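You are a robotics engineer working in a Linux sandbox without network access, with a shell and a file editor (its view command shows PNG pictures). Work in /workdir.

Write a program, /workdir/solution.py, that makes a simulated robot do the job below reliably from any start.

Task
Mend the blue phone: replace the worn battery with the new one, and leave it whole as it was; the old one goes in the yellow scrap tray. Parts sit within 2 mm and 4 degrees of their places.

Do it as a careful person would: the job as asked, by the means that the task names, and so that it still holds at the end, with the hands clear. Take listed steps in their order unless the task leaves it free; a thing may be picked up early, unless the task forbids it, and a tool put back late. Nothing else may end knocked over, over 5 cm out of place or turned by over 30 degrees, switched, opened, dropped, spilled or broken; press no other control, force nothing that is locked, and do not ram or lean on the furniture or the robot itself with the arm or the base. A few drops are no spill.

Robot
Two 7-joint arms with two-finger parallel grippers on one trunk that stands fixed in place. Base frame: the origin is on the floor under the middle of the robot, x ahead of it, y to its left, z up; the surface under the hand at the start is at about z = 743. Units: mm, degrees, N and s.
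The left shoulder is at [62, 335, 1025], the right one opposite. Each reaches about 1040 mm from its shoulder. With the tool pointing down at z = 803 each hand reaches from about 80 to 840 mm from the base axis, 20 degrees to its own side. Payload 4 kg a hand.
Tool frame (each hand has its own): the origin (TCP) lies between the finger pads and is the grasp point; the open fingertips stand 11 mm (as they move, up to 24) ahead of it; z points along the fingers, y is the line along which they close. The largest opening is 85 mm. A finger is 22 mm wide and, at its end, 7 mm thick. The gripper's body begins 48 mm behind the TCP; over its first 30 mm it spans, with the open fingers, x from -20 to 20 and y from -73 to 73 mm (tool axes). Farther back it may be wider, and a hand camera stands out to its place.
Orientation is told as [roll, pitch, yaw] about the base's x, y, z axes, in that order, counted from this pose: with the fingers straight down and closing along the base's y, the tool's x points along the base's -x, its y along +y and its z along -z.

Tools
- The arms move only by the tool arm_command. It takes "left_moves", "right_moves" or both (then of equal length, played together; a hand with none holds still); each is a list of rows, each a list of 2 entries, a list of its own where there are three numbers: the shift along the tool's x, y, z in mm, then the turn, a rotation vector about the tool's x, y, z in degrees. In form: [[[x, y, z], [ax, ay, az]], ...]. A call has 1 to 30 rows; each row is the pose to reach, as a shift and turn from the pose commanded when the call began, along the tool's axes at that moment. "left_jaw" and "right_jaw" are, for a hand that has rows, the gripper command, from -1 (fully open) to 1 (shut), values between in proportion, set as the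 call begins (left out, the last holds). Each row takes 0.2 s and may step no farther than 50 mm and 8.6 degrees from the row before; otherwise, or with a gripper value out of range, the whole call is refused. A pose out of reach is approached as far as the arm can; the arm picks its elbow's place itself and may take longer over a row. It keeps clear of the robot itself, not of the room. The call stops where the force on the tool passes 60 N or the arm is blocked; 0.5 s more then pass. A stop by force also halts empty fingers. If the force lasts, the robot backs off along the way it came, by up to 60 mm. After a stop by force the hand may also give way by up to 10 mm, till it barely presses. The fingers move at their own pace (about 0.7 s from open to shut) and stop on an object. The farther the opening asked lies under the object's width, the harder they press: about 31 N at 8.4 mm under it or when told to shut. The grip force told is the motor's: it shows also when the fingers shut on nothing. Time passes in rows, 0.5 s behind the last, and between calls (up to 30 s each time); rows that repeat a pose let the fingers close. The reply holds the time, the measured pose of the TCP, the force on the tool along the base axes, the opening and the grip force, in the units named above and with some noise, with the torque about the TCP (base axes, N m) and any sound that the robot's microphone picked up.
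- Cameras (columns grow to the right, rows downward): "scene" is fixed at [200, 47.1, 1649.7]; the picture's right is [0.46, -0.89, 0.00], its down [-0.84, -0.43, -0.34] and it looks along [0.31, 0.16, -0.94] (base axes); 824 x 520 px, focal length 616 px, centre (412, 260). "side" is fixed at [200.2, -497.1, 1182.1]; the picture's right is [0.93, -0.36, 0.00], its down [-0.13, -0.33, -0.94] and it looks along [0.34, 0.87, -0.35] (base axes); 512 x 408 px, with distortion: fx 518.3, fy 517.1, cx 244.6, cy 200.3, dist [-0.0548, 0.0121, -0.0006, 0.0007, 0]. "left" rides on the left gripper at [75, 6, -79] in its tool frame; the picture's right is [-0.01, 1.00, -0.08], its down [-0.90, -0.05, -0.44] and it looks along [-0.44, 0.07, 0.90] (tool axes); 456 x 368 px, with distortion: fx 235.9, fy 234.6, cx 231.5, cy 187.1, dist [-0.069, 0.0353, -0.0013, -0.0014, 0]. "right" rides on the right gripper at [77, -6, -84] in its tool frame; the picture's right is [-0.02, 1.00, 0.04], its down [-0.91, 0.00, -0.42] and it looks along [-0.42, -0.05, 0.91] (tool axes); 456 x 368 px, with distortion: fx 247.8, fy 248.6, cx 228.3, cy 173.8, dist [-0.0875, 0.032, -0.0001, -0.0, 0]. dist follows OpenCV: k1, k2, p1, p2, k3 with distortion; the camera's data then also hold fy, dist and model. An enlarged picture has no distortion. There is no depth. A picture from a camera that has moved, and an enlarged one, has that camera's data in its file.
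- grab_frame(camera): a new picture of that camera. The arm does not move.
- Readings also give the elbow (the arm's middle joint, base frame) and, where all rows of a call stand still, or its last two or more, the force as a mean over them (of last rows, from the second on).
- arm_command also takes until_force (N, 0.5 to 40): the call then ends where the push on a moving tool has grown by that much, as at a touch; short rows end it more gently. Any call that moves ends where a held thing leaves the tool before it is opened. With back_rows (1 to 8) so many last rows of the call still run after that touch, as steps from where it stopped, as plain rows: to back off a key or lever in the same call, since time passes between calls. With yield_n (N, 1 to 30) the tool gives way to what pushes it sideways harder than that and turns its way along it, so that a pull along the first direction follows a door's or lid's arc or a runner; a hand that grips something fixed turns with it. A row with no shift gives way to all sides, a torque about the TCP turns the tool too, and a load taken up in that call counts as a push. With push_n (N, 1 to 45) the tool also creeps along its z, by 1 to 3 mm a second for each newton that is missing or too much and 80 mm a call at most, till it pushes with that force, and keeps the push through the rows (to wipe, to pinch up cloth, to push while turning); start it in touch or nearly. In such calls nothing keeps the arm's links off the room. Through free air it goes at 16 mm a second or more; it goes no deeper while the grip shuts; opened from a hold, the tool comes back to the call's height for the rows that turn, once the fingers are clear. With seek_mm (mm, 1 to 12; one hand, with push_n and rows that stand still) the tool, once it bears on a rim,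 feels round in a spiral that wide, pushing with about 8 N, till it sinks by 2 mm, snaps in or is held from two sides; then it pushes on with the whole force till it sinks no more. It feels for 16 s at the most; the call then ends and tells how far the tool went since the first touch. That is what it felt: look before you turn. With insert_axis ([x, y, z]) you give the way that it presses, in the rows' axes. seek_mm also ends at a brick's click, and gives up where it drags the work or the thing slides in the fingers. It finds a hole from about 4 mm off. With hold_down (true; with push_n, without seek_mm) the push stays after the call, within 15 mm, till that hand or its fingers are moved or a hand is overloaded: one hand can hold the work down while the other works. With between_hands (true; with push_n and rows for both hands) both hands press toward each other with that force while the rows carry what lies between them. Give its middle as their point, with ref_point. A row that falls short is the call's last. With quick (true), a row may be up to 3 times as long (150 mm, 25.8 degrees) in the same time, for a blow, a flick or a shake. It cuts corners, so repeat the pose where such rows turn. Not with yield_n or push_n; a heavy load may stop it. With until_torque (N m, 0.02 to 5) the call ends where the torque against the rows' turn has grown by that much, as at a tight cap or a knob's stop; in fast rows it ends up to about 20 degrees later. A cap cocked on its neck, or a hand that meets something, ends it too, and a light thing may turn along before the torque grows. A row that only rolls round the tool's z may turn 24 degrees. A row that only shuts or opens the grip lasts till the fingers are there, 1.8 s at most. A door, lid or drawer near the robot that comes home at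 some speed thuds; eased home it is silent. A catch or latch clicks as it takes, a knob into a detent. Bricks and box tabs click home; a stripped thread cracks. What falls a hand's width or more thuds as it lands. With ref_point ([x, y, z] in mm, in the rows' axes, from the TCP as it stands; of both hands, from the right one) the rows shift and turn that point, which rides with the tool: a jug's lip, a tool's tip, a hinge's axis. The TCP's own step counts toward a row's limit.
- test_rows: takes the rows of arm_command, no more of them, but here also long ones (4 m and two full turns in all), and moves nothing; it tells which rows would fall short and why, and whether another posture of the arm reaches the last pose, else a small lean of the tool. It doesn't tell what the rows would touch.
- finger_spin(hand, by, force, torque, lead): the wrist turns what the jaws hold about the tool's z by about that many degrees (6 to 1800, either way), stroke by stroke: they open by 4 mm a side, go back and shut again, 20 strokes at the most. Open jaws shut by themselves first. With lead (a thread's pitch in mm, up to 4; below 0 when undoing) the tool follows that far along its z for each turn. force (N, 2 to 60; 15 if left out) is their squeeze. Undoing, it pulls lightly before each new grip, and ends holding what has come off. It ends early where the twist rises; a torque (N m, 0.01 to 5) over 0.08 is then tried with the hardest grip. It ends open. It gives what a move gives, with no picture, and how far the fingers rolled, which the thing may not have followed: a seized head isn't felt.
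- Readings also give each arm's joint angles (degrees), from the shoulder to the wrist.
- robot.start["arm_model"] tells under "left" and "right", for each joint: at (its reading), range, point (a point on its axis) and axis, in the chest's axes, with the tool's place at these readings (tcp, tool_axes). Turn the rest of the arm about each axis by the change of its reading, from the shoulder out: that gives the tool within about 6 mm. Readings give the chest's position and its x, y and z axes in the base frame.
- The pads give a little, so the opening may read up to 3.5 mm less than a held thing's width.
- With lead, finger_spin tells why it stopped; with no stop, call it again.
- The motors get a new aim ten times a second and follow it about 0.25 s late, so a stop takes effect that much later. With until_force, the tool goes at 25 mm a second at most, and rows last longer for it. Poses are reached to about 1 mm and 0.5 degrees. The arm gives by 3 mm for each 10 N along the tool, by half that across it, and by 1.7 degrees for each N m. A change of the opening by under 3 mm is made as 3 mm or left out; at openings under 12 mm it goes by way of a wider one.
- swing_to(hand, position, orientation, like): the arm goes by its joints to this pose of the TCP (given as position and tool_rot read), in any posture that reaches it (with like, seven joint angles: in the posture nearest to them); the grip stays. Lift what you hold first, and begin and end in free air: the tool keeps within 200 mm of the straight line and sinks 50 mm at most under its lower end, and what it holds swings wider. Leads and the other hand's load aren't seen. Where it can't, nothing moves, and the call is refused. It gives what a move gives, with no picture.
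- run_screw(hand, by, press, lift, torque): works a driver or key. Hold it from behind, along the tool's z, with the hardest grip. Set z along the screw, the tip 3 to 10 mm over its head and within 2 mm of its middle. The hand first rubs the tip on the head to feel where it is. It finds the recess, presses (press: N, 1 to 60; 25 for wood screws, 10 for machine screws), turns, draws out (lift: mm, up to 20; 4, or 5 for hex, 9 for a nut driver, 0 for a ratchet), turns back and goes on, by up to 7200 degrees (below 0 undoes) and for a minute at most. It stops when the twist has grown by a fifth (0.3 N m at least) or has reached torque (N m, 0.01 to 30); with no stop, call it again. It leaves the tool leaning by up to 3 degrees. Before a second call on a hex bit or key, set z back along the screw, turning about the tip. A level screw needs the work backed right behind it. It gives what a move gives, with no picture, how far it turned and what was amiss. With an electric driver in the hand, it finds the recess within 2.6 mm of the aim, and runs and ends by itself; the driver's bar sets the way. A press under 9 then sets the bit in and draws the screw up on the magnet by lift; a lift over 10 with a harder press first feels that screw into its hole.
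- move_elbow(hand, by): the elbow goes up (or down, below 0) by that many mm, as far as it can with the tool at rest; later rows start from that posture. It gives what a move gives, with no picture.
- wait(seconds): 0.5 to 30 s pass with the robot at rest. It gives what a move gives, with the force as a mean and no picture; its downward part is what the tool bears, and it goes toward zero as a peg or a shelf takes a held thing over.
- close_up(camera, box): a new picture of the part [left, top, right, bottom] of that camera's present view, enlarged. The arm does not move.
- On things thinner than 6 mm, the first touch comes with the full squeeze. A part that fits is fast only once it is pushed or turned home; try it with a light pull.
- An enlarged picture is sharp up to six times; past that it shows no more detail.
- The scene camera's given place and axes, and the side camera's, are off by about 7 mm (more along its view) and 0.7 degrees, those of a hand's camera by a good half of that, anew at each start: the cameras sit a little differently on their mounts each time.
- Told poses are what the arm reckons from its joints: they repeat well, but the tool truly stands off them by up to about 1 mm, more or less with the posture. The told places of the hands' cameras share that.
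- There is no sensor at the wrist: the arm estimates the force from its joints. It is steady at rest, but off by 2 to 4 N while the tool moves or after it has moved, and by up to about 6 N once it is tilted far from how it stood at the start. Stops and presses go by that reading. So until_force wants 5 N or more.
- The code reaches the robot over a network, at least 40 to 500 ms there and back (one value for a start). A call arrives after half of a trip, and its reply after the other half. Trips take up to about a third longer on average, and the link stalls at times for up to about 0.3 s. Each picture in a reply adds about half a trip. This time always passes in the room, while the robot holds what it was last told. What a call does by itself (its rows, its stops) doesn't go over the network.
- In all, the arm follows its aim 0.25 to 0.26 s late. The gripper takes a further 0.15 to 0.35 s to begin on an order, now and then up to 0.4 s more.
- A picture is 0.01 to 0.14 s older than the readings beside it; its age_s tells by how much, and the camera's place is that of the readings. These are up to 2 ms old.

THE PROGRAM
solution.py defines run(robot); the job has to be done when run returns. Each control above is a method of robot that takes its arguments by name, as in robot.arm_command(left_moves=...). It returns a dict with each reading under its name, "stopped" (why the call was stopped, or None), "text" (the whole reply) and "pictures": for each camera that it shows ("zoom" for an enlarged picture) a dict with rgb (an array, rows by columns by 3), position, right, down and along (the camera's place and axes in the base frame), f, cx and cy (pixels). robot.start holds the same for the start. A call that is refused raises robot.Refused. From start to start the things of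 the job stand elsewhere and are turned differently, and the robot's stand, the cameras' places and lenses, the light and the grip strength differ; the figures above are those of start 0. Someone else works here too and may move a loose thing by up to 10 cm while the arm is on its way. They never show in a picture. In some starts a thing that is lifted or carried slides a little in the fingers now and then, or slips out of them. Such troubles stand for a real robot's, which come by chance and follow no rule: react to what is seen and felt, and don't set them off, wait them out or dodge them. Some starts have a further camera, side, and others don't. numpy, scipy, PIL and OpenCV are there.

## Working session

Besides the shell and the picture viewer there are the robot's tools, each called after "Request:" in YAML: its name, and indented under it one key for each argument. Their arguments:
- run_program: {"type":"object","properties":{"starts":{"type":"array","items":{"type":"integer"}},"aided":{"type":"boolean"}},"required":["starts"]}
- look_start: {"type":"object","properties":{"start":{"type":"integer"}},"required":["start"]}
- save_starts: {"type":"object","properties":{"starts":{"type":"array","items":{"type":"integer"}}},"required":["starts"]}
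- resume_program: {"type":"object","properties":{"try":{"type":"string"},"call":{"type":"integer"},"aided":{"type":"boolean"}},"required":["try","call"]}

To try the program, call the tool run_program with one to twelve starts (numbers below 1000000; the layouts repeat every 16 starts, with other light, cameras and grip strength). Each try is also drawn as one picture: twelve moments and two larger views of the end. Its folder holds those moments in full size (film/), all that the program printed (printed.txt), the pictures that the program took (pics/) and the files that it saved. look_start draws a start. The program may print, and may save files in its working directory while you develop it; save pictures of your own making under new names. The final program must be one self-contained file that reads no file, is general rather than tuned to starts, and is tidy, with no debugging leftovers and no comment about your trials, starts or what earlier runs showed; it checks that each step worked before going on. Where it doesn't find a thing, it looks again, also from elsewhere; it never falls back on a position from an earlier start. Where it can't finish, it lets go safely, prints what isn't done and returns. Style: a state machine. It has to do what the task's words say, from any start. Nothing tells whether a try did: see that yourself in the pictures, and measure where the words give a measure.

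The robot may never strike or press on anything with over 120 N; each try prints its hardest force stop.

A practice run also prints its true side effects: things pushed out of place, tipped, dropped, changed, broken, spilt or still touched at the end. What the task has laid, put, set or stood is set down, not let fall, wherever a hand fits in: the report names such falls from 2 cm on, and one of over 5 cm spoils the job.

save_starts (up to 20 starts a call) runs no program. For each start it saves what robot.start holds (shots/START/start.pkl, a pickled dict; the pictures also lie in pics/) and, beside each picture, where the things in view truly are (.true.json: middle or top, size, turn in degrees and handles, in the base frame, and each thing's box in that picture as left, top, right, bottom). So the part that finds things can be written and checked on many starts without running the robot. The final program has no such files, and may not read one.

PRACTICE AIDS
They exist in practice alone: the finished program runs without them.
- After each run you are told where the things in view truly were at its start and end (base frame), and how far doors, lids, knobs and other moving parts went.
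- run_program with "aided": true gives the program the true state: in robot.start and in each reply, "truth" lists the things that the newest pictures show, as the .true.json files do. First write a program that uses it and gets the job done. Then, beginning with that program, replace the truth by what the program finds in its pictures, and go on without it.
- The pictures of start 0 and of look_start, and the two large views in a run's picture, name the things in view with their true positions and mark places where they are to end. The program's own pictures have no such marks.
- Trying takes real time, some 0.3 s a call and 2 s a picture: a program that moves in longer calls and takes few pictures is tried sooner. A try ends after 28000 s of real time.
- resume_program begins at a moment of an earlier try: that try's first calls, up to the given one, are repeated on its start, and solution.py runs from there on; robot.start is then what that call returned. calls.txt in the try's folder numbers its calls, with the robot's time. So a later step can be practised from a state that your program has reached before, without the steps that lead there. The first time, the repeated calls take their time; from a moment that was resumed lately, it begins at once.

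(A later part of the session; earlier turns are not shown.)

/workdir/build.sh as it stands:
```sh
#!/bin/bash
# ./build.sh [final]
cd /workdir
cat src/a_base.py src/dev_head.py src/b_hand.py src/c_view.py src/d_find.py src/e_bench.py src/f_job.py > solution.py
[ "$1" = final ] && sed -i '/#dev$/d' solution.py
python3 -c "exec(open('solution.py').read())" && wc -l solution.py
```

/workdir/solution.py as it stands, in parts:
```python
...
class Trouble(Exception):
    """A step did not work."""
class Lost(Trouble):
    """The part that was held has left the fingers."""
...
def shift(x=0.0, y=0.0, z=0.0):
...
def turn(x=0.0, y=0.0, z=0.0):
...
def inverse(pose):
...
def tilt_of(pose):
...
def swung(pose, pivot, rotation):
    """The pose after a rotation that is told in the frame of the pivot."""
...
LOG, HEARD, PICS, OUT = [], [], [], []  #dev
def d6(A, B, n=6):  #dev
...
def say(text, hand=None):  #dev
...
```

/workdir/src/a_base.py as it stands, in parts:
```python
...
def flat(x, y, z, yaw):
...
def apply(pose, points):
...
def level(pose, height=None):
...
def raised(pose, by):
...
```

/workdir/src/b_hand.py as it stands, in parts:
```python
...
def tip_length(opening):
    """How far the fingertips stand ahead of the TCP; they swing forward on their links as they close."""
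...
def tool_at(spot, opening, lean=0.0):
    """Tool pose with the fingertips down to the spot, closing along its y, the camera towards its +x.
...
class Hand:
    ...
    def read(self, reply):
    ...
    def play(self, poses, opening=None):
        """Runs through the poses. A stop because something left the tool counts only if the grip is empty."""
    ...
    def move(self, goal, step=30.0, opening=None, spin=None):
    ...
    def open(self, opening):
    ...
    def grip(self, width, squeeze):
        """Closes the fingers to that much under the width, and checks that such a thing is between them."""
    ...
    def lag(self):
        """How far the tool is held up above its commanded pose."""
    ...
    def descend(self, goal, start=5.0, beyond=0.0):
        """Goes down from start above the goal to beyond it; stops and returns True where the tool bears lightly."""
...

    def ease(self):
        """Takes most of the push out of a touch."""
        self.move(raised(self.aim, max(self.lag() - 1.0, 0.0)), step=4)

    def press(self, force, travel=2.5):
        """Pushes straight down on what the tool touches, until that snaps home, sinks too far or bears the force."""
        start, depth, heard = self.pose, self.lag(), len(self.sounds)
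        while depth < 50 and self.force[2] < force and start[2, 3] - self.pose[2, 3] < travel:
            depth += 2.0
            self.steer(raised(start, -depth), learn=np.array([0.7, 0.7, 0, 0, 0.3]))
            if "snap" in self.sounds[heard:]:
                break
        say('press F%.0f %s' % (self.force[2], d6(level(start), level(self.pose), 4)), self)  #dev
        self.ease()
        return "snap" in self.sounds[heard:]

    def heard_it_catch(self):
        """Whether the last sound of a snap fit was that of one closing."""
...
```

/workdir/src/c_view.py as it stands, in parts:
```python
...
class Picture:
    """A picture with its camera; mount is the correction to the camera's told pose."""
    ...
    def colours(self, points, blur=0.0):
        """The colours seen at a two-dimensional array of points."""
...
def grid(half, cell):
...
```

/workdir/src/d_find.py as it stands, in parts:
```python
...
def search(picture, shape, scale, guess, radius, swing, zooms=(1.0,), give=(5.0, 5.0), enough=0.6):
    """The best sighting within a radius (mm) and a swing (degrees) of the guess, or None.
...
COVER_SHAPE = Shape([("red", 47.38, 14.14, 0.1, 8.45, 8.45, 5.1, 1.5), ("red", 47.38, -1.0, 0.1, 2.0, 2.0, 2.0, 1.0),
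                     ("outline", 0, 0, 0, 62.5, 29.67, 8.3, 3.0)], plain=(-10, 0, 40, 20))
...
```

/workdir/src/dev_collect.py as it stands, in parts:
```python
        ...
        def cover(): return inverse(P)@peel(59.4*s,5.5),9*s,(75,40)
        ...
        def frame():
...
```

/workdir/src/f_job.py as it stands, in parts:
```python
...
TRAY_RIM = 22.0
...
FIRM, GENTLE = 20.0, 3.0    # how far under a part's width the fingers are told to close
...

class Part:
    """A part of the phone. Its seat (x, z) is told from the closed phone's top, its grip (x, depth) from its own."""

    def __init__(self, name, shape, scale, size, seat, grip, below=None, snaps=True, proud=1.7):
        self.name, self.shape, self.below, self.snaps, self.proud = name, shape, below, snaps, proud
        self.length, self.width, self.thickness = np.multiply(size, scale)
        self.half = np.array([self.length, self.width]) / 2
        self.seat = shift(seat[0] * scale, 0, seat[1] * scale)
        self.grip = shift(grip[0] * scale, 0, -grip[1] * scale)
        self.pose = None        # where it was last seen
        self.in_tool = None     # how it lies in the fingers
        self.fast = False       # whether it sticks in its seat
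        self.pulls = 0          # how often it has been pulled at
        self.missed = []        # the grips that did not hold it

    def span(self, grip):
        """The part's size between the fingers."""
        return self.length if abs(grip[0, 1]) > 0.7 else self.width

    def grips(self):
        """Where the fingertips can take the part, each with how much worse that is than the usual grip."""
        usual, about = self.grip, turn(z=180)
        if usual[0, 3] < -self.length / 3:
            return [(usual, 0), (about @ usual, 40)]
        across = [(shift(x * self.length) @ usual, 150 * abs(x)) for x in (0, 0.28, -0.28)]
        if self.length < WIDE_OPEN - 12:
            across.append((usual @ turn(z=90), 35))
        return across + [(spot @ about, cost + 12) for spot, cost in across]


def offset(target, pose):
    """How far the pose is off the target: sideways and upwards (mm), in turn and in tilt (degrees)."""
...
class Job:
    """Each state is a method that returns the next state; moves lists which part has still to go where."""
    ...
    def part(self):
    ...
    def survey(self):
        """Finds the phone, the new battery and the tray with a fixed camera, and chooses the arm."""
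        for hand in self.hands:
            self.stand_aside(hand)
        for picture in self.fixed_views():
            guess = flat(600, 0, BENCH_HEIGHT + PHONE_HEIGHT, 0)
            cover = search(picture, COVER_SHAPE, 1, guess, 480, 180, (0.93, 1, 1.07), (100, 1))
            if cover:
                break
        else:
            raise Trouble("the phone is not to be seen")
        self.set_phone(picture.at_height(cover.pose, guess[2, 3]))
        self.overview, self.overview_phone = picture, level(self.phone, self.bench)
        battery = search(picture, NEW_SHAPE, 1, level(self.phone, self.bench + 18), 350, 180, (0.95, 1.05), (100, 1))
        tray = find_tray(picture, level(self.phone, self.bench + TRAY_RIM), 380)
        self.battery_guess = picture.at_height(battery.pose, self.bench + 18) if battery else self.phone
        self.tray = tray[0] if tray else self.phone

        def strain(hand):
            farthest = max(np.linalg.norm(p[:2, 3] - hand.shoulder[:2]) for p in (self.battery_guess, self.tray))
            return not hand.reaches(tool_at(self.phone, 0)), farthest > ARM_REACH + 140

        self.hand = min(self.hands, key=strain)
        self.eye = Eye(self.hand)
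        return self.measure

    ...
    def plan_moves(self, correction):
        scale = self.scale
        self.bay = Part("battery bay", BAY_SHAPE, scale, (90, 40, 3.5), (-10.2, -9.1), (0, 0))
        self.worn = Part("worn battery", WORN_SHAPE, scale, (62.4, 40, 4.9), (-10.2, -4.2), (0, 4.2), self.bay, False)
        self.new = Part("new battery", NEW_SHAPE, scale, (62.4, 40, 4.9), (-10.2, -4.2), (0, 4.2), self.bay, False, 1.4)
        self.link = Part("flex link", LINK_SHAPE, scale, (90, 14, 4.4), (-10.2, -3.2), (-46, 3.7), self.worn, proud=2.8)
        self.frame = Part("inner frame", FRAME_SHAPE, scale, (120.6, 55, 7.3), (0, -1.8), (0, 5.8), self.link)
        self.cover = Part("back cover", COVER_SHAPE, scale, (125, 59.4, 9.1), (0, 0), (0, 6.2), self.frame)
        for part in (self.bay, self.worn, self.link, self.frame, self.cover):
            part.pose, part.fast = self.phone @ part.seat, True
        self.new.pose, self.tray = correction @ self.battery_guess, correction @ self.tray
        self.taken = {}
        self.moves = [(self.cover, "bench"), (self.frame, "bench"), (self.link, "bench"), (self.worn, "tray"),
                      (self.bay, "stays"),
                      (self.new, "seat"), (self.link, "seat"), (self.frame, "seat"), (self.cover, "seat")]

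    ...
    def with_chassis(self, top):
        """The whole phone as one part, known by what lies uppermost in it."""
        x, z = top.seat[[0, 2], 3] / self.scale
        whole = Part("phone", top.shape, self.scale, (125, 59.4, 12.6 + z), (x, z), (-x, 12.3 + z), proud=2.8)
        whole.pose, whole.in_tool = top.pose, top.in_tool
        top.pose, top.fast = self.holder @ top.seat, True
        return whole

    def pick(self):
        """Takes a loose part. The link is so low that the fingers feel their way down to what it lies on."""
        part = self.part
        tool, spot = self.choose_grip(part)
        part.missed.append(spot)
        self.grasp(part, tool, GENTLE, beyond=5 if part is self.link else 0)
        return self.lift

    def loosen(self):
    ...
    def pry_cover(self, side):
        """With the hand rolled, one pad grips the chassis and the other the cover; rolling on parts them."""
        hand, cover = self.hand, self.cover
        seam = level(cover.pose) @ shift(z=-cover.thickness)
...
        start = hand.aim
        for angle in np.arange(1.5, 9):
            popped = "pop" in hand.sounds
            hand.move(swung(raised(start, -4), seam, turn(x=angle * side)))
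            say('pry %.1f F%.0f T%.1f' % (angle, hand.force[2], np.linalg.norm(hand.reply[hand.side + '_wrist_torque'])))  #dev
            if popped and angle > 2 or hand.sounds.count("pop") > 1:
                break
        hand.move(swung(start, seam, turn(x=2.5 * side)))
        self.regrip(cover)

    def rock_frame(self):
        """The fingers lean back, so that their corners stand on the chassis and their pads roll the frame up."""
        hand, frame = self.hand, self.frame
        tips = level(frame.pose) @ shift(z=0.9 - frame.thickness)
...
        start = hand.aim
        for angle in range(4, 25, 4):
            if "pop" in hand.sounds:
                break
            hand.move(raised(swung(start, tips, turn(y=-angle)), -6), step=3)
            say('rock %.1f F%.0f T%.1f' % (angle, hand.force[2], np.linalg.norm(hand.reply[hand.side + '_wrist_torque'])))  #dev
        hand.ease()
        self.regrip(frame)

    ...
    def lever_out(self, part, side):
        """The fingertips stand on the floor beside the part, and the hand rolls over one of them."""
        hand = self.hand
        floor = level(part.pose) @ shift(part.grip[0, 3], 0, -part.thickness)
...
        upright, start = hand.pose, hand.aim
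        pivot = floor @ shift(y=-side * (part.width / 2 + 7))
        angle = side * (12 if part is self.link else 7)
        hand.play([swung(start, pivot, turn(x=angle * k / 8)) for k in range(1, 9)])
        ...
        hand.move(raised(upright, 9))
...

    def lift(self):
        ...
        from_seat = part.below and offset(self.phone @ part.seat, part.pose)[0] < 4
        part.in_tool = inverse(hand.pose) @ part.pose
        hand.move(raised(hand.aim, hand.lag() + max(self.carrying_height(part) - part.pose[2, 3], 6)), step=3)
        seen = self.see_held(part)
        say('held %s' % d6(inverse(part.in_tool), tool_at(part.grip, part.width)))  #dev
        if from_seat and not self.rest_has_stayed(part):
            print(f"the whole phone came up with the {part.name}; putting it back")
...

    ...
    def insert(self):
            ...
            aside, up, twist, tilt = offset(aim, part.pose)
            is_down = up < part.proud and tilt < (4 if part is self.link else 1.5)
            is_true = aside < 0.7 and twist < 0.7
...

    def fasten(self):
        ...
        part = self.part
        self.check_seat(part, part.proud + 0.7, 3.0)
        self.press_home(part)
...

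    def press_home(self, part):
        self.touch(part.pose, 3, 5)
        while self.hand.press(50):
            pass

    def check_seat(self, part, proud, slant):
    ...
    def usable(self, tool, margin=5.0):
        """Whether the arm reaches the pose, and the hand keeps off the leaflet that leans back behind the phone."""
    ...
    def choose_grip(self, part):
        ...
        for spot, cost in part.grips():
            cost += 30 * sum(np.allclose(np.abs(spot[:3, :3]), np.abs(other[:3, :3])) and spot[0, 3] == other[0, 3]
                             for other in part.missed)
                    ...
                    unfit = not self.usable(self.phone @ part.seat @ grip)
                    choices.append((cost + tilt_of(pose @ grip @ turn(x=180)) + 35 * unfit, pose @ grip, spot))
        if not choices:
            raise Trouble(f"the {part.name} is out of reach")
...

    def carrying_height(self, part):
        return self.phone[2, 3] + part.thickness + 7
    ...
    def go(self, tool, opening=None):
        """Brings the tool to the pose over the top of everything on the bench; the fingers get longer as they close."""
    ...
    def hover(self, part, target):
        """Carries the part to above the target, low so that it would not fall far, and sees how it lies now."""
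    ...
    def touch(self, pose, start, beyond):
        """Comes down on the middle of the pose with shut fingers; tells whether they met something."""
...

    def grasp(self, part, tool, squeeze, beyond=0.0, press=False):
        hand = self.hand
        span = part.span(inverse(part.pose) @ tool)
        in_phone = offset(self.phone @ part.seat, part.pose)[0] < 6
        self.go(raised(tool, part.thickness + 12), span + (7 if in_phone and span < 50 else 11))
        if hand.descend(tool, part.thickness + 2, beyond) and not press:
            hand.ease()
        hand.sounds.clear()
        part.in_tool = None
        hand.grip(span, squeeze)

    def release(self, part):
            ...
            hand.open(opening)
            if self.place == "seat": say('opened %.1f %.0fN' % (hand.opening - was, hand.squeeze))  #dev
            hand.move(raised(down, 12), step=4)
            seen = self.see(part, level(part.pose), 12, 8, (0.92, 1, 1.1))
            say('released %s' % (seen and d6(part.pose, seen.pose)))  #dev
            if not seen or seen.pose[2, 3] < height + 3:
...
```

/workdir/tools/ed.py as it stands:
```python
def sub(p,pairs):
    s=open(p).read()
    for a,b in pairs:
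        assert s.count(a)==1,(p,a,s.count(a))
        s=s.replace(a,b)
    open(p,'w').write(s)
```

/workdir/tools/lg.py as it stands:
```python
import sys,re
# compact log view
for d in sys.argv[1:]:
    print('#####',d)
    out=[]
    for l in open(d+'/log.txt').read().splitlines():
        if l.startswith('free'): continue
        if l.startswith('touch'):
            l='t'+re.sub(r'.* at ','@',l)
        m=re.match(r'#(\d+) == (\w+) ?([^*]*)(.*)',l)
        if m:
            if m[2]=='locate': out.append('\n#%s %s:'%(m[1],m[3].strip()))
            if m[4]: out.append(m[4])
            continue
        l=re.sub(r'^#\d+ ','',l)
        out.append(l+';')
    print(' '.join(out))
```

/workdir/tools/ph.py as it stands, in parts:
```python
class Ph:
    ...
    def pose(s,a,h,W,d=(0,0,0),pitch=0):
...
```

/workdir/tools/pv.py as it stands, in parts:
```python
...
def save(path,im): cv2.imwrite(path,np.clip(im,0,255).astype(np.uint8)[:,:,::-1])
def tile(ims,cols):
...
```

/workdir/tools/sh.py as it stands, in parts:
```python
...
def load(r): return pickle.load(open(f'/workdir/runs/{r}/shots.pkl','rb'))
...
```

```bash
cd /workdir; python3 tools/lg.py runs/036_start8 | grep -E "link>seat|frame>seat" | head -4 | cut -c1-700; python3 tools/lg.py runs/036_start{13,15,102} | grep -E "cover>bench" | sed -E 's/seat \([^)]*\); //; s/held \([^)]*\)/held/; s/t@.*//'; python3 tools/lg.py runs/036_start{15,100,102,103} | grep -E "link>seat" | sed -E 's/t@[^;]*; //g'| cut -c1-600; python3 tools/lg.py runs/036_start103 | grep -E "link>bench"; python3 tools/lg.py runs/036_start12 | grep worn | cut -c1-400;  grep -h yellow runs/036*/log.txt | tr '\n' ' '
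```

```text
#39 flex link>seat: t@-0.6 F6; grip 0.1 18N; held (-.8 .2 2.2 .1 .4 -.1); t@-0.5 F4; insert (.4 -.2 1.1 -.2 -1.4 .2); opened 2.3 0N; released (-.9 .7 -1.7 .1 1.2 -.4); sits (-.4 .4 1.0 0 0 -.4); t@0.3 F5; press F21 (.7 -.5 -1.0 0) *snap; press F24 (-.1 .2 -2.5 0); sits (-.4 -.1 .1 0 0 -.1); 
#46 inner frame>seat: grip 0.2 18N; held (-.5 .2 .9 -.2 -.2 0); t@0.9 F3; insert (-.4 .4 1.2 0 .1 -.2); press F21 (.4 -.7 -.3 -.1); opened 2.3 1N *pop; released (.4 0 -.2 0 0 .2); sits (-.1 .3 2.7 0 0 .1); TROUBLE the inner frame does not sit right; 
#52 inner frame>seat: grip 0.2 18N; held (-.2 .1 -1.3 -.4 0 -.2); rest 1.00 (-.4 .2 .6 -.1); t@2.4 F2; insert (.5 -.3 2.1 -.1 .3 0); t@2.3 F3; insert (-.1 -.2 2.4 .1 -.2 .2); t@2.4 F4; insert (-.3 .4 2.1 -.1 -.1 .2); t@2.3 F4; insert (.2 .6 2.3 0 -.6 -.2); t@2.3 F5; insert (.5 -.9 2.4 .1 .1 -.2); t@2.0 F3; insert (.7 .1 2.1 -.1 .1 0); t@2.5 F2; insert (-.6 -.8 2.3 -.2 -.1 .3); t@2.1 F4; insert (.4 -.8 2.2 -.1 0 .3); t@2.5 F4; insert (-.3 .7 2.2 0 -.2 0); t@2.5 F4; opened 2.3 0N; released (-.2 .2 -1.0 -.4 -.2 0); sits (-.6 -.1 2.5 0 0 0); TROUBLE the inner frame does not sit right; 
#76 inner frame>seat: grip 0.2 18N; held (-.1 .1 .8 -.3 -.1 0); rest 1.00 (-.7 .1 .5 0); t@2.5 F4; insert (.5 -.2 2.3 0 .2 0); t@2.2 F4; insert (.7 -.5 2.3 -.2 0 -.3); t@2.5 F5; insert (-.1 -.2 2.2 -.1 0 .2); t@2.3 F4; insert (0 .4 2.4 -.2 .1 .2); t@2.0 F3; insert (.2 .2 2.4 -.1 -.1 -.1); t@2.2 F5; insert (.5 -1.0 2.3 0 0 .4); t@2.5 F4; insert (.7 .3 2.2 .1 -.1 .3); t@2.5 F3; insert (-.3 -.8 2.2 -.2 -.2 -.3); t@2.4 F4; insert (.6 -.6 2.4 -.1 0 0); t@2.2 F4; opened 2.3 0N; released (-.1 -.2 -1.7 .1 -.1 .1); sits (0 0 2.7 0 0 .1); TROUBLE the inner frame does not sit right; 
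#6 back cover>bench: grip 0.5 30N; pry 1.5 F7 T0.4 *pop; pry 2.5 F8 T1.3 *snap; grip 0.1 29N; held *pop; rest None; 
#14 back cover>bench: grip 0.5 30N; pry 1.5 F7 T0.4 *pop; pry 2.5 F7 T0.3; grip 0.1 30N; held; rest 1.00 (.1 0 .3 -.1); 
#6 back cover>bench: grip 0.4 34N; pry 1.5 F8 T0.1 *pop; pry 2.5 F9 T0.3 *snap *pop; grip -0.1 34N *snap; held *pop; rest None; 
#14 back cover>bench: grip 0.4 33N; pry 1.5 F8 T0.5 *pop; pry 2.5 F8 T0.7 *snap; grip -0.1 34N; held *pop; rest None; 
#22 back cover>bench: grip 0.4 33N; pry 1.5 F8 T0.3; pry 2.5 F7 T0.4; pry 3.5 F8 T0.1 *pop; pry 4.5 F9 T0.3; grip -0.1 33N; held; rest 1.00 (.4 -.1 -.3 0); 
#6 back cover>bench: grip 0.8 68N; pry 1.5 F7 T0.3 *pop *pop; grip 0.4 68N *snap *snap; held *pop; rest None; 
#14 back cover>bench: grip 0.8 68N; pry 1.5 F6 T0.1; pry 2.5 F7 T0.5; pry 3.5 F6 T1.9; pry 4.5 F7 T1.4; pry 5.5 F10 T0.3 *pop *pop; grip 0.1 68N *snap; held; rest 1.00 (0 .6 .3 .3); 
#54 flex link>seat: grip 0.0 20N; held (-.2 -.2 -.5 -.6 -.3 -.2); insert (.5 -.2 1.2 .3 -1.4 -.1); opened 0.4 3N; released (-.6 .3 -.1 -.5 1.3 -14.1); sits (-.2 .5 1.0 0 0 -14.1); TROUBLE the flex link does not sit right; 
#60 flex link>seat: grip 0.4 19N; held (.7 0 -1.6 -.1 -.1 2.2); rest 0.76 (.1 0 -.3 0); insert (-.2 .4 1.0 -.2 -.4 .5); opened 1.7 0N; released (.3 -.6 .2 .2 .4 -.7); sits (-.1 -.1 1.2 0 0 -.2); press F3 (-.3 0 -1.0 0) *snap; press F53 (-.1 -.1 -.8 .1); sits (.2 .2 .2 0 0 -.2); 
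#38 flex link>seat: grip 0.3 19N; held (-.3 -.3 -.4 .3 -.1 2.3); insert (.3 0 1.4 .4 -2.1 -.3); opened 1.9 0N; released (-.1 -.5 -.3 -.5 2.1 -2.1); sits (.4 0 1.2 0 0 -2.4); TROUBLE the flex link does not sit right; 
#44 flex link>seat: grip 0.3 19N; held (-.8 .1 -1.4 .1 1.0 1.0); rest 1.00 (-.1 -.2 .1 .4); insert (.4 -.2 1.3 .2 -.5 -.1); opened 1.9 0N; released (-.2 0 0 -.2 .4 -.4); sits (.2 .3 1.2 0 0 -.6); press F12 (-.4 -.1 -1.3 0) *snap; press F52 (0 -.1 -.6 0); sits (.2 0 .2 0 0 -.3); 
#46 flex link>seat: grip -0.0 23N; held (-.7 -.2 -.1 -1.1 -.1 .2); insert (.3 -.2 1.3 .1 -2.3 .4); opened 2.4 0N; released (-.4 .3 -.1 0 2.3 1.4); sits (.2 .1 1.0 0 0 1.8); press F51 (0 .3 -.6 0) *snap; sits (-.1 .2 -.1 0 0 1.7); 
#38 flex link>seat: search 1.00 (21.7 83.9 -30.6 2.1 1.6 10.7); grip -3.2 0N; TROUBLE the part is not between the fingers; 
#41 flex link>seat: grip -3.2 0N; TROUBLE the part is not between the fingers; 
#42 flex link>seat: grip 0.1 23N; held (90.1 -.7 .3 -.2 .6 179.7); released (.3 .1 -.1 .1 -.1 -.1); 
#46 flex link>seat: grip 0.1 30N; held (.6 -.1 -.3 -.5 -.3 -.5); insert (0 .2 .7 -.1 -1.2 .3); opened 2.0 0N; released (0 -.2 .2 0 .9 -1.5); sits (-.5 -.1 1.2 0 0 -1.2); press F23 (-.2 -.1 -1.5 0) *snap; press F51 (-.2 .3 -.8 .1); sits (-.4 -.1 .2 0 0 -2.7); TROUBLE the flex link does not sit right; 
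#53 flex link>seat: seat (.1 -.1 .1 0 0 -2.7); grip 0.1 68N; lever F2 *pop; held (-.6 .8 -.3 1.6 1.1 -.1); rest 1.00 (-.3 .1 -.1 0); insert (.1 -.3 1.0 -.3 -.4 .2); opened 1.6 0N; released (.2 -.5 -.3 .3 .1 0); sits (0 -.4 1.4 0 0 .2); press F24 (.1 0 -1.4 0) *snap; press F50 (-.4 -.2 -1.6 .2); sits (-.3 -.2 .3 0 0 -.1); 
#16 flex link>bench: seat (.1 -.2 .1 0 0 0); t@-0.2 F7; grip 0.1 69N; lever F2 *pop; held (-.6 -.4 -.2 -.9 .9 .1); rest 1.00 (.3 -.3 -.3 .1); t@0.1 F4; released (.2 -.6 0 -.1 -.2 .1); 
#22 worn battery>tray: tray (3.0 0 0 180.0) [45. 58.]; seat (.3 -.1 .1 0 0 0); t@-0.1 F9; grip 0.3 74N; lever F6; held (-.5 .1 -.2 0 -.4 -.3); rest 1.00 (.2 .1 0 0); TROUBLE the part is not between the fingers; 
#26 worn battery>tray: tray (2.0 4.0 0 180.0) [46. 58.]; search 1.00 (-4.7 -81.5 -29.2 9.0 -.8 -10.1); in tray (-32.4 91.5 9.0 10.2 -1.6 -18.1); grip -3.7 1N; TROUBLE the part is not between the fingers; 
#30 worn battery>tray: tray (3.0 1.0 0 180.0) [45. 59.]; in tray (37.5 -86.1 7.6 1.4 9.0 161.9); grip -1.7 0N; TROUBLE the part is not between the fingers; 
#33 worn battery>tray: tray (0 5.0 0 180.0) [46. 59.]; in tray (-42.4 88.0 5.3 0 0 -13.3); grip 0.2 15N; held (.4 .7 -5.0 -.1 -.3 89.8); yellow 1.00 0.00; t@1.5 F5; released (-4.0 -1.1 -11.5 .1 20.1 .1); 
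#40 worn battery>tray: tray (-5.4 5.0 0 3.3) [46. 59.]; in tray (4.0 -6.7 9.4 0 0 -33.4); 
#27 yellow 1.00 0.00 #27 yellow 1.00 0.00 #35 yellow 1.00 0.00 #27 yellow 1.00 0.00 #39 yellow 1.00 0.00 #35 yellow 1.00 0.00 #43 yellow 1.00 0.00 #28 yellow 1.00 0.00 
```

```bash
cd /workdir && grep -A8 "search 1.00" runs/036_start103/log.txt | cut -c1-120; grep -A6 "search 1.00" runs/036_start12/log.txt | cut -c1-120; python3 tools/pp.py /tmp/a.png 036_start103:21,40,41 036_start12:29,30,33
```

```text
#40 search 1.00 (21.7 83.9 -30.6 2.1 1.6 10.7)
#41 == pick flex link>seat
touch [1.1 1.9 1.1 2.3] 3.7 at 2.9 F5
#41 grip -3.2 0N
#41 TROUBLE the part is not between the fingers
#41 == recover flex link>seat
#41 == locate flex link>seat
#42 == pick flex link>seat
touch [1.6 1.6 1.1 2.2] 3.8 at 3.0 F3
#29 search 1.00 (-4.7 -81.5 -29.2 9.0 -.8 -10.1)
#30 in tray (-32.4 91.5 9.0 10.2 -1.6 -18.1)
#30 == pick worn battery>tray
free [8.3 3.6 3.  3.2 3.5 3.5 3.2 3.4] miss (.5 -.1 .2 0 .1 0)
#30 grip -3.7 1N
#30 TROUBLE the part is not between the fingers
#30 == recover worn battery>tray
```

View /tmp/a.png

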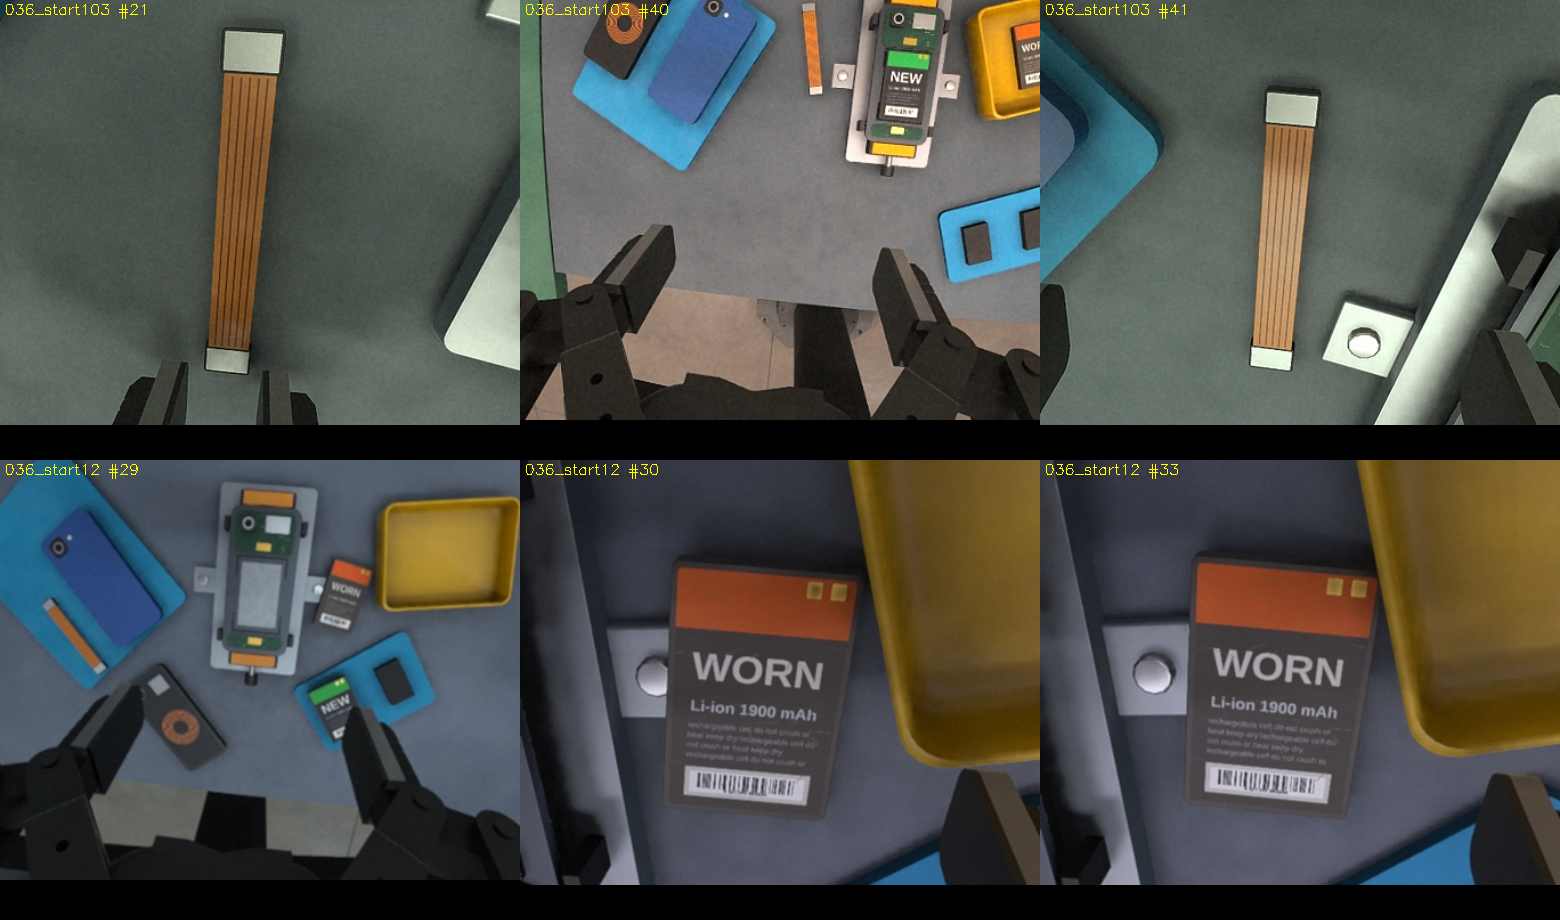

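```bash
cd /workdir && cat > tools/hd.py <<'E'
exec(open('/workdir/tools/pc.py').read())
import re
ims=[]
for r,k in (('036_start103',40),('036_start12',29),('035_start14',3),('034_start3',3)):
    P=pickle.load(open(f'/workdir/runs/{r}/pics.pkl','rb')); L=open(f'/workdir/runs/{r}/log.txt').read()
    s=float(re.search(r'cal s([\d.]+)',L)[1])
    t,d,m=P[6]; pic=Picture(d,m); c=pic.camera
    g=flat(*(c[:3,3]+c[:3,2]*150),np.degrees(np.arctan2(-c[1,1],-c[0,1])))
    ph=level(search(pic,COVER_SHAPE,s,g,60,15,(0.9,0.95,1,1.05,1.1),(50,2)).pose)
    pic=Picture(P[k-1][1],m)
    im=pic.colours(apply(raised(ph,-31*s),grid((120,80),0.4)*s))[::-1,::-1].copy()
    for v in range(0,601,50): im[v]=im[v]*0.5+(127,0,0)
    for v in range(0,401,50): im[:,v]=im[:,v]*0.5+(127,0,0)
    ims.append(im); print(s)
save('/tmp/a.png',tile(ims,4))
E
python3 tools/hd.py
```

```text
0.963
1.041
0.92
1.073
```

View /tmp/a.png

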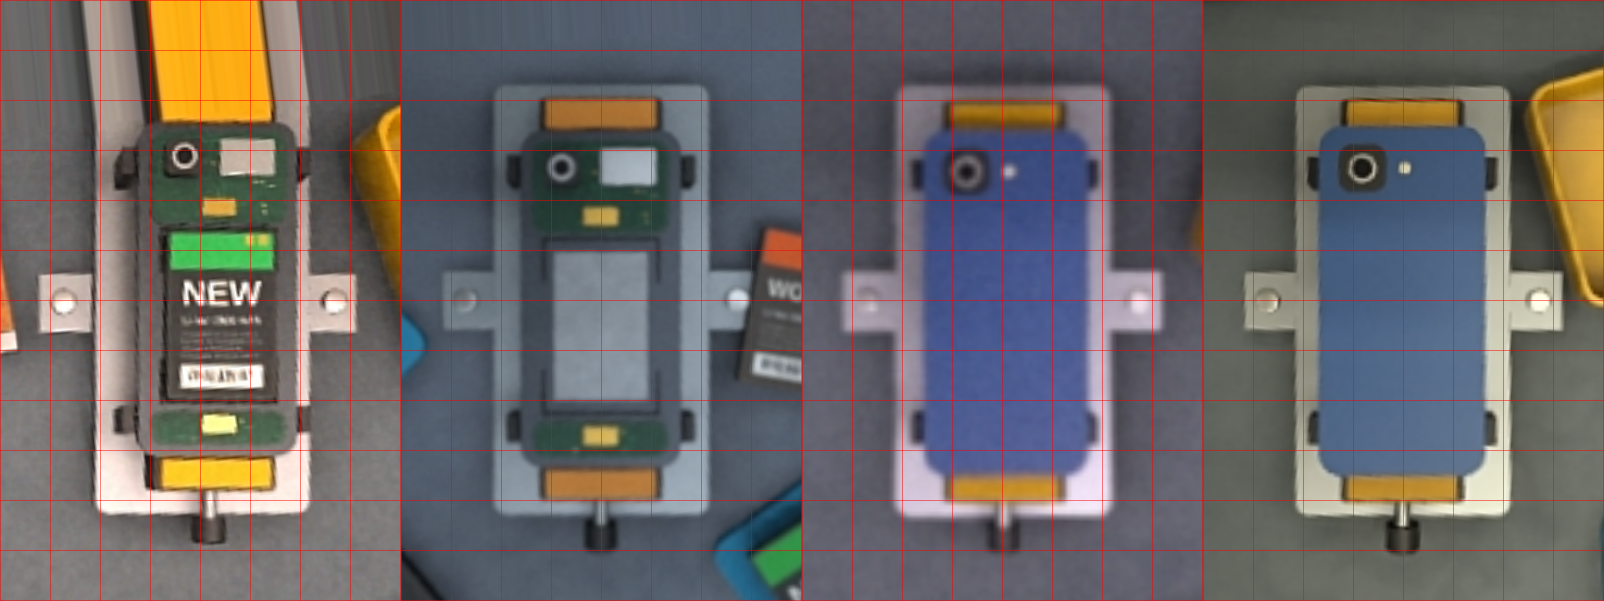

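```bash
cd /workdir && python3 - <<'E'
exec(open('tools/ed.py').read())
sub('src/b_hand.py',[
('''        """Pushes straight down on what the tool touches, until that snaps home, sinks too far or bears the force."""
''','''        """Pushes straight down until what the tool touches snaps home or sinks too far; True if it bears the force."""
'''),
('''        self.ease()
        return "snap" in self.sounds[heard:]
''','''        bears = self.force[2] >= force
        self.ease()
        return bears
'''),
('''    def ease(self):
        """Takes most of the push out of a touch."""
        self.move(raised(self.aim, max(self.lag() - 1.0, 0.0)), step=4)
''','''    def ease(self, gap=-1.0):
        """Takes most of the push out of a touch, or with a gap all of it."""
        self.move(raised(self.aim, max(self.lag() + gap, 0.0)), step=4)
'''),
])
sub('src/f_job.py',[
('''

class Part:''','''HOLDER_BLOCKS = [(86, 43, 8), (12, 64, 7), (76, 35, 27), (96, 8, 22)]    # half length, half width, height


class Part:'''),
('''        self.tray = tray[0] if tray else self.phone
''','''        self.tray, self.tray_half = tray or (level(self.phone, self.bench + TRAY_RIM), np.zeros(2))
'''),
('''        for angle in np.arange(1.5, 9):
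            popped = "pop" in hand.sounds
            hand.move(swung(raised(start, -4), seam, turn(x=angle * side)))
''','''        for angles in (range(0, 6), range(6, 8), range(8, 10), range(10, 12)):
            hand.play([swung(raised(start, -4), seam, turn(x=angle * side)) for angle in angles])
            angle = angles[-1]  #dev
'''),
('''            if popped and angle > 2 or hand.sounds.count("pop") > 1:
                break
        hand.move(swung(start, seam, turn(x=2.5 * side)))
''','''            if "pop" in hand.sounds:
                break
        hand.move(swung(start, seam, turn(x=2.5 * side)))
'''),
('''        self.grasp(part, tool, GENTLE, beyond=5 if part is self.link else 0)
        return self.lift
''','''        self.straddle(part, tool, beyond=5 if part is self.link else 0)
        if self.hand.pose[2, 3] - tool[2, 3] > -part.grip[2, 3] - 2.5:
            raise Trouble(f"the fingers find no room beside the {part.name}")
        self.hand.ease()
        self.hand.grip(part.span(spot), GENTLE)
        return self.lift
'''),
('''        self.grasp(cover, tool_at(seam @ turn(x=4 * side), cover.width), FIRM)
''','''        self.straddle(cover, tool_at(seam @ turn(x=4 * side), cover.width))
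        hand.grip(cover.width, FIRM)
'''),
('''        self.grasp(frame, tool_at(tips, frame.width), FIRM)
''','''        self.straddle(frame, tool_at(tips, frame.width))
        hand.grip(frame.width, FIRM)
'''),
('''        self.grasp(part, tool_at(floor, part.width + 7), FIRM, beyond=4, press=True)
''','''        self.straddle(part, tool_at(floor, part.width + 7), beyond=4)
        hand.grip(part.width, FIRM)
'''),
('''    def grasp(self, part, tool, squeeze, beyond=0.0, press=False):
        hand = self.hand
        span = part.span(inverse(part.pose) @ tool)
        in_phone = offset(self.phone @ part.seat, part.pose)[0] < 6
        self.go(raised(tool, part.thickness + 12), span + (7 if in_phone and span < 50 else 11))
        if hand.descend(tool, part.thickness + 2, beyond) and not press:
            hand.ease()
        hand.sounds.clear()
        part.in_tool = None
        hand.grip(span, squeeze)
''','''    def straddle(self, part, tool, beyond=0.0):
        """Feels its way down to the tool pose, with a finger on each side of the part."""
        span = part.span(inverse(part.pose) @ tool)
        in_phone = offset(self.phone @ part.seat, part.pose)[0] < 6
        start = max(part.thickness + 2, 0 if in_phone else self.phone[2, 3] - part.pose[2, 3])
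        self.go(raised(tool, start + 10), span + (7 if in_phone and span < 50 else 10))
        self.hand.descend(tool, start, beyond)
        self.hand.sounds.clear()
        part.in_tool = None
'''),
('''                    part.in_tool = inverse(hand.pose) @ part.pose
                break
''','''                    part.in_tool = inverse(hand.pose) @ part.pose
                elif part is self.link and not hand.heard_it_catch():
                    hand.ease(gap=1.5)
                break
'''),
('''            if self.place == "seat": say('opened %.1f %.0fN' % (hand.opening - was, hand.squeeze))  #dev
''','''            if self.place == "seat": say('opened %.1f %.0fN' % (hand.opening - was, hand.squeeze))  #dev
            if hand.opening < opening - 0.8:
                continue
'''),
('''        while self.hand.press(50):
            pass
''','''        if not any(self.hand.press(50) for _ in range(6)):
            raise Trouble(f"the {part.name} keeps giving way")
'''),
('self.check_seat(part, part.proud + 0.7, 3.0)','self.check_seat(part, 4.5, 3.0)'),
('up < part.proud and','up < (3.2 if part.snaps else 1.4) and'),
(''', snaps=True, proud=1.7):
        self.name, self.shape, self.below, self.snaps, self.proud = name, shape, below, snaps, proud
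''',''', snaps=True):
        self.name, self.shape, self.below, self.snaps = name, shape, below, snaps
'''),
('False, 1.4)','False)'),
('self.worn, proud=2.8)','self.worn)'),
('z), proud=2.8)','z))'),
('cost += 30 * sum','cost += 45 * sum'),
('''                    choices.append((cost + tilt_of(pose @ grip @ turn(x=180)) + 35 * unfit, pose @ grip, spot))
''','''                    blocked = self.is_blocked(pose @ grip, part.span(spot), part)
                    slant = tilt_of(pose @ grip @ turn(x=180))
                    choices.append((cost + slant + 35 * unfit + 80 * blocked, pose @ grip, spot))
'''),
('''    def carrying_height(''','''    def is_blocked(self, tool, span, part):
        """Whether an open fingertip would meet the holder, the tray's wall or another part."""
        blocks = [(level(self.holder, self.bench + height), half) for *half, height in np.multiply(HOLDER_BLOCKS, self.scale)]
        blocks += [block for other, block in self.taken.items() if other is not part]
        for side in (-1, 1):
            blocks.append((self.tray @ shift(x=side * (self.tray_half[0] - 3)), (7, self.tray_half[1])))
            blocks.append((self.tray @ shift(y=side * (self.tray_half[1] - 3)), (self.tray_half[0], 7)))
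        tips = [[x, side * (span / 2 + y), tip_length(span)] for x in (-10, 0, 10) for y in (1, 13) for side in (-1, 1)]
        for top, half in blocks:
            points = apply(inverse(top) @ tool, tips)
            if np.any(np.all(np.abs(points[:, :2]) < half, 1) & (points[:, 2] < 0)):
                return True
        return False

    def carrying_height('''),
])
E
cat > src/t_drop.py <<'E'


class DropJob(Job):
    n = 0
    def plan_moves(self, c):
        Job.plan_moves(self, c)
        self.moves = [(self.new, "bench")]
        self.rng = np.random.default_rng(int(self.scale * 1e6))
    def park(self):
        self.n += 1; self.troubles = 0
        if self.n > 10: return Job.park(self)
        r = self.rng; hand, part = self.hand, self.part
        while True:
            if r.random() < 0.7:
                a = self.phone @ flat(r.uniform(-90, 60), r.choice([-1, 1]) * r.uniform(22, 55), 0, r.uniform(-60, 60))
            else:
                a = self.tray @ flat(r.uniform(-45, 45), r.choice([-1, 1]) * r.uniform(45, 75), 0, r.uniform(-180, 180))
            a = level(a, self.carrying_height(part))
            if self.usable(a @ inverse(part.in_tool), 0): break
        self.hover(part, a)
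        say('DROP %s' % d6(self.phone, a, 4))
        hand.open(hand.opening + 8)
        raise Lost("test")
Job0 = Job
def run(robot):
    try: return DropJob(robot).run()
    finally:
        say('end'); open('log.txt', 'w').write('\n'.join(LOG) + '\n'); pickle.dump(PICS, open('pics.pkl', 'wb'))
E
./build.sh && cat src/t_drop.py >> solution.py
```

```text
1284 solution.py
```

Request:
run_program:
  starts: [0,12,9,15]
  aided: true

```text
start 0: the program ran to its end; ended at 766 s after 600 calls; force stops 0; side effects: none; picture: runs/037_start0/film.png
truly, at the start (base frame, mm): new battery middle [437.0, 132.0, 758.0], turned 69.0 degrees; phone chassis middle [539.0, 270.0, 772.0], turned -80.0 degrees; blue back cover middle [539.0, 270.0, 775.0], turned -80.0 degrees; scrap top [616.0, 161.0, 747.0], turned -86.0 degrees; blue parts board middle [556.0, 450.0, 746.0], turned -113.0 degrees; small battery board middle [427.0, 98.0, 750.0], turned -116.0 degrees; blue cleaning caddy middle [546.0, -221.0, 765.0], turned -76.0 degrees; white keymat middle [452.0, 712.0, 759.0], turned -56.0 degrees; yellow scrap tray middle [616.0, 161.0, 756.0], turned -86.0 degrees; clear screen lens middle [506.0, 748.0, 757.0], turned -56.0 degrees; silver arrow pad middle [407.0, 771.0, 759.0], turned -56.0 degrees
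truly, at the end (base frame, mm): new battery middle [496.0, 334.0, 749.0], turned 102.0 degrees; phone chassis middle [539.0, 270.0, 772.0], turned -80.0 degrees; blue back cover middle [539.0, 270.0, 775.0], turned -80.0 degrees; scrap top [616.0, 161.0, 747.0], turned -86.0 degrees; small battery board middle [427.0, 98.0, 750.0], turned -116.0 degrees; yellow scrap tray middle [616.0, 161.0, 756.0], turned -86.0 degrees; blue parts board middle [556.0, 450.0, 746.0], turned -113.0 degrees; leaflet middle [792.0, 199.0, 866.0], turned -82.0 degrees; blue cleaning caddy middle [546.0, -221.0, 765.0], turned -76.0 degrees
park: test
looking for the new battery
park: test
park: test
park: test
lift: the part is not between the fingers
park: test
park: test
looking for the new battery
locate: the new battery is not to be found
looking for the new battery
locate: the new battery is not to be found
looking for the new battery
locate: the new battery is not to be found
looking for the new battery
locate: the new battery is not to be found
looking for the new battery
locate: the new battery is not to be found
looking for the new battery
locate: the new battery is not to be found
looking for the new battery
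locate: the new battery is not to be found
looking for the new battery
locate: the new battery is not to be found
looking for the new battery
locate: the new battery is not to be found
looking for the new battery
locate: the new battery is not to be found
looking for the new battery
locate: the new battery is not to be found
Not done: new battery to the bench

start 12: the program ran to its end; ended at 713 s after 669 calls; force stops 0; side effects: none; picture: runs/037_start12/film.png
truly, at the start (base frame, mm): new battery middle [451.0, -148.0, 760.0], turned -62.0 degrees; phone chassis middle [578.0, -65.0, 774.0], turned -95.0 degrees; blue back cover middle [578.0, -65.0, 778.0], turned -95.0 degrees; scrap top [604.0, -232.0, 748.0], turned -87.0 degrees; blue parts board middle [589.0, 132.0, 747.0], turned -140.0 degrees; blue cleaning caddy middle [476.0, -543.0, 764.0], turned -95.0 degrees; yellow scrap tray middle [604.0, -232.0, 756.0], turned -87.0 degrees; small battery board middle [465.0, -177.0, 751.0], turned -59.0 degrees; white spray bottle middle [615.0, -711.0, 797.0], turned -95.0 degrees; clear screen lens middle [607.0, 378.0, 758.0], turned -99.0 degrees; white keymat middle [541.0, 388.0, 760.0], turned -99.0 degrees; leaflet middle [841.0, -95.0, 867.0], turned -92.0 degrees; small display middle [672.0, 367.0, 758.0], turned -99.0 degrees; leaflet middle [794.0, -679.0, 867.0], turned -92.0 degrees; small wooden rack middle [581.0, -773.0, 781.0], turned -95.0 degrees
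truly, at the end (base frame, mm): new battery middle [516.0, 12.0, 747.0], turned -78.0 degrees; phone chassis middle [578.0, -65.0, 774.0], turned -95.0 degrees; blue back cover middle [578.0, -65.0, 778.0], turned -95.0 degrees; scrap top [604.0, -232.0, 748.0], turned -87.0 degrees; small battery board middle [465.0, -177.0, 751.0], turned -59.0 degrees; blue parts board middle [592.0, 134.0, 747.0], turned -139.0 degrees; yellow scrap tray middle [604.0, -232.0, 756.0], turned -87.0 degrees; blue cleaning caddy middle [476.0, -543.0, 764.0], turned -95.0 degrees; leaflet middle [841.0, -95.0, 867.0], turned -92.0 degrees; white spray bottle middle [615.0, -711.0, 797.0], turned -95.0 degrees
park: test
park: test
park: test
park: test
looking for the new battery
park: test
park: the part is not between the fingers
looking for the new battery
park: test
looking for the new battery
park: test
looking for the new battery
pick: the part is not between the fingers
pick: the fingers find no room beside the new battery
pick: the part is not between the fingers
pick: the fingers find no room beside the new battery
pick: the fingers find no room beside the new battery
pick: the part is not between the fingers
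pick: the fingers find no room beside the new battery
pick: the fingers find no room beside the new battery
pick: the fingers find no room beside the new battery
pick: the fingers find no room beside the new battery
pick: the part is not between the fingers
Not done: new battery to the bench

start 9: the program ran to its end; ended at 914 s after 699 calls; force stops 0; side effects: none; picture: runs/037_start9/film.png
truly, at the start (base frame, mm): new battery middle [606.0, 5.0, 748.0], turned 129.0 degrees; phone chassis middle [694.0, 198.0, 761.0], turned -80.0 degrees; blue back cover middle [694.0, 198.0, 764.0], turned -80.0 degrees; scrap top [768.0, 38.0, 736.0], turned -65.0 degrees; blue parts board middle [603.0, 376.0, 735.0], turned -119.0 degrees; small battery board middle [622.0, -19.0, 739.0], turned -51.0 degrees; small display middle [592.0, 669.0, 747.0], turned -101.0 degrees; clear screen lens middle [529.0, 681.0, 746.0], turned -101.0 degrees; white keymat middle [466.0, 694.0, 748.0], turned -101.0 degrees
truly, at the end (base frame, mm): new battery middle [620.0, 310.0, 741.0], turned -120.0 degrees; phone chassis middle [694.0, 198.0, 761.0], turned -80.0 degrees; blue back cover middle [694.0, 198.0, 764.0], turned -80.0 degrees; scrap top [771.0, 32.0, 736.0], turned -65.0 degrees; small battery board middle [622.0, -19.0, 739.0], turned -51.0 degrees; blue parts board middle [603.0, 377.0, 735.0], turned -119.0 degrees; yellow scrap tray middle [771.0, 32.0, 745.0], turned -65.0 degrees; leaflet middle [932.0, 273.0, 868.0], turned -87.0 degrees
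park: test
looking for the new battery
park: test
park: test
park: test
looking for the new battery
park: test
looking for the new battery
pick: the fingers find no room beside the new battery
pick: the fingers find no room beside the new battery
pick: the fingers find no room beside the new battery
pick: the fingers find no room beside the new battery
pick: the fingers find no room beside the new battery
pick: the fingers find no room beside the new battery
pick: the fingers find no room beside the new battery
pick: the fingers find no room beside the new battery
pick: the fingers find no room beside the new battery
park: test
looking for the new battery
park: test
park: test
park: test
looking for the new battery
park: test
The battery is replaced, the phone is closed and the worn battery lies in the tray.

start 15: the program ran to its end; ended at 828 s after 472 calls; force stops 0; side effects: none; picture: runs/037_start15/film.png
truly, at the start (base frame, mm): new battery middle [659.0, 88.0, 750.0], turned -39.0 degrees; phone chassis middle [627.0, 175.0, 764.0], turned -87.0 degrees; blue back cover middle [627.0, 175.0, 767.0], turned -87.0 degrees; scrap top [479.0, 131.0, 739.0], turned -94.0 degrees; blue parts board middle [553.0, 335.0, 739.0], turned -73.0 degrees; white keymat middle [578.0, 589.0, 751.0], turned -75.0 degrees; clear screen lens middle [641.0, 606.0, 750.0], turned -75.0 degrees; yellow scrap tray middle [479.0, 131.0, 748.0], turned -94.0 degrees; silver arrow pad middle [554.0, 664.0, 751.0], turned -75.0 degrees; small display middle [704.0, 623.0, 750.0], turned -75.0 degrees; wide parts board middle [621.0, 681.0, 742.0], turned -75.0 degrees; red front cover middle [648.0, 690.0, 746.0], turned -75.0 degrees; small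 battery board middle [669.0, 53.0, 742.0], turned -69.0 degrees; green main board middle [628.0, 763.0, 750.0], turned -75.0 degrees
truly, at the end (base frame, mm): new battery middle [480.0, 116.0, 742.0], turned 83.0 degrees; phone chassis middle [627.0, 175.0, 764.0], turned -87.0 degrees; blue back cover middle [627.0, 175.0, 767.0], turned -87.0 degrees; scrap top [479.0, 131.0, 739.0], turned -94.0 degrees; yellow scrap tray middle [479.0, 131.0, 748.0], turned -94.0 degrees; blue parts board middle [552.0, 336.0, 739.0], turned -73.0 degrees; small battery board middle [669.0, 53.0, 742.0], turned -69.0 degrees; blue cleaning caddy middle [590.0, -323.0, 757.0], turned -83.0 degrees; leaflet middle [884.0, 165.0, 873.0], turned -89.0 degrees
park: test
looking for the new battery
park: test
looking for the new battery
park: test
looking for the new battery
locate: the new battery is not to be found
pick: the part is not between the fingers
looking for the new battery
locate: the new battery is not to be found
looking for the new battery
locate: the new battery is not to be found
looking for the new battery
locate: the new battery is not to be found
looking for the new battery
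locate: the new battery is not to be found
looking for the new battery
locate: the new battery is not to be found
looking for the new battery
locate: the new battery is not to be found
looking for the new battery
locate: the new battery is not to be found
looking for the new battery
locate: the new battery is not to be found
looking for the new battery
locate: the new battery is not to be found
Not done: new battery to the bench
```

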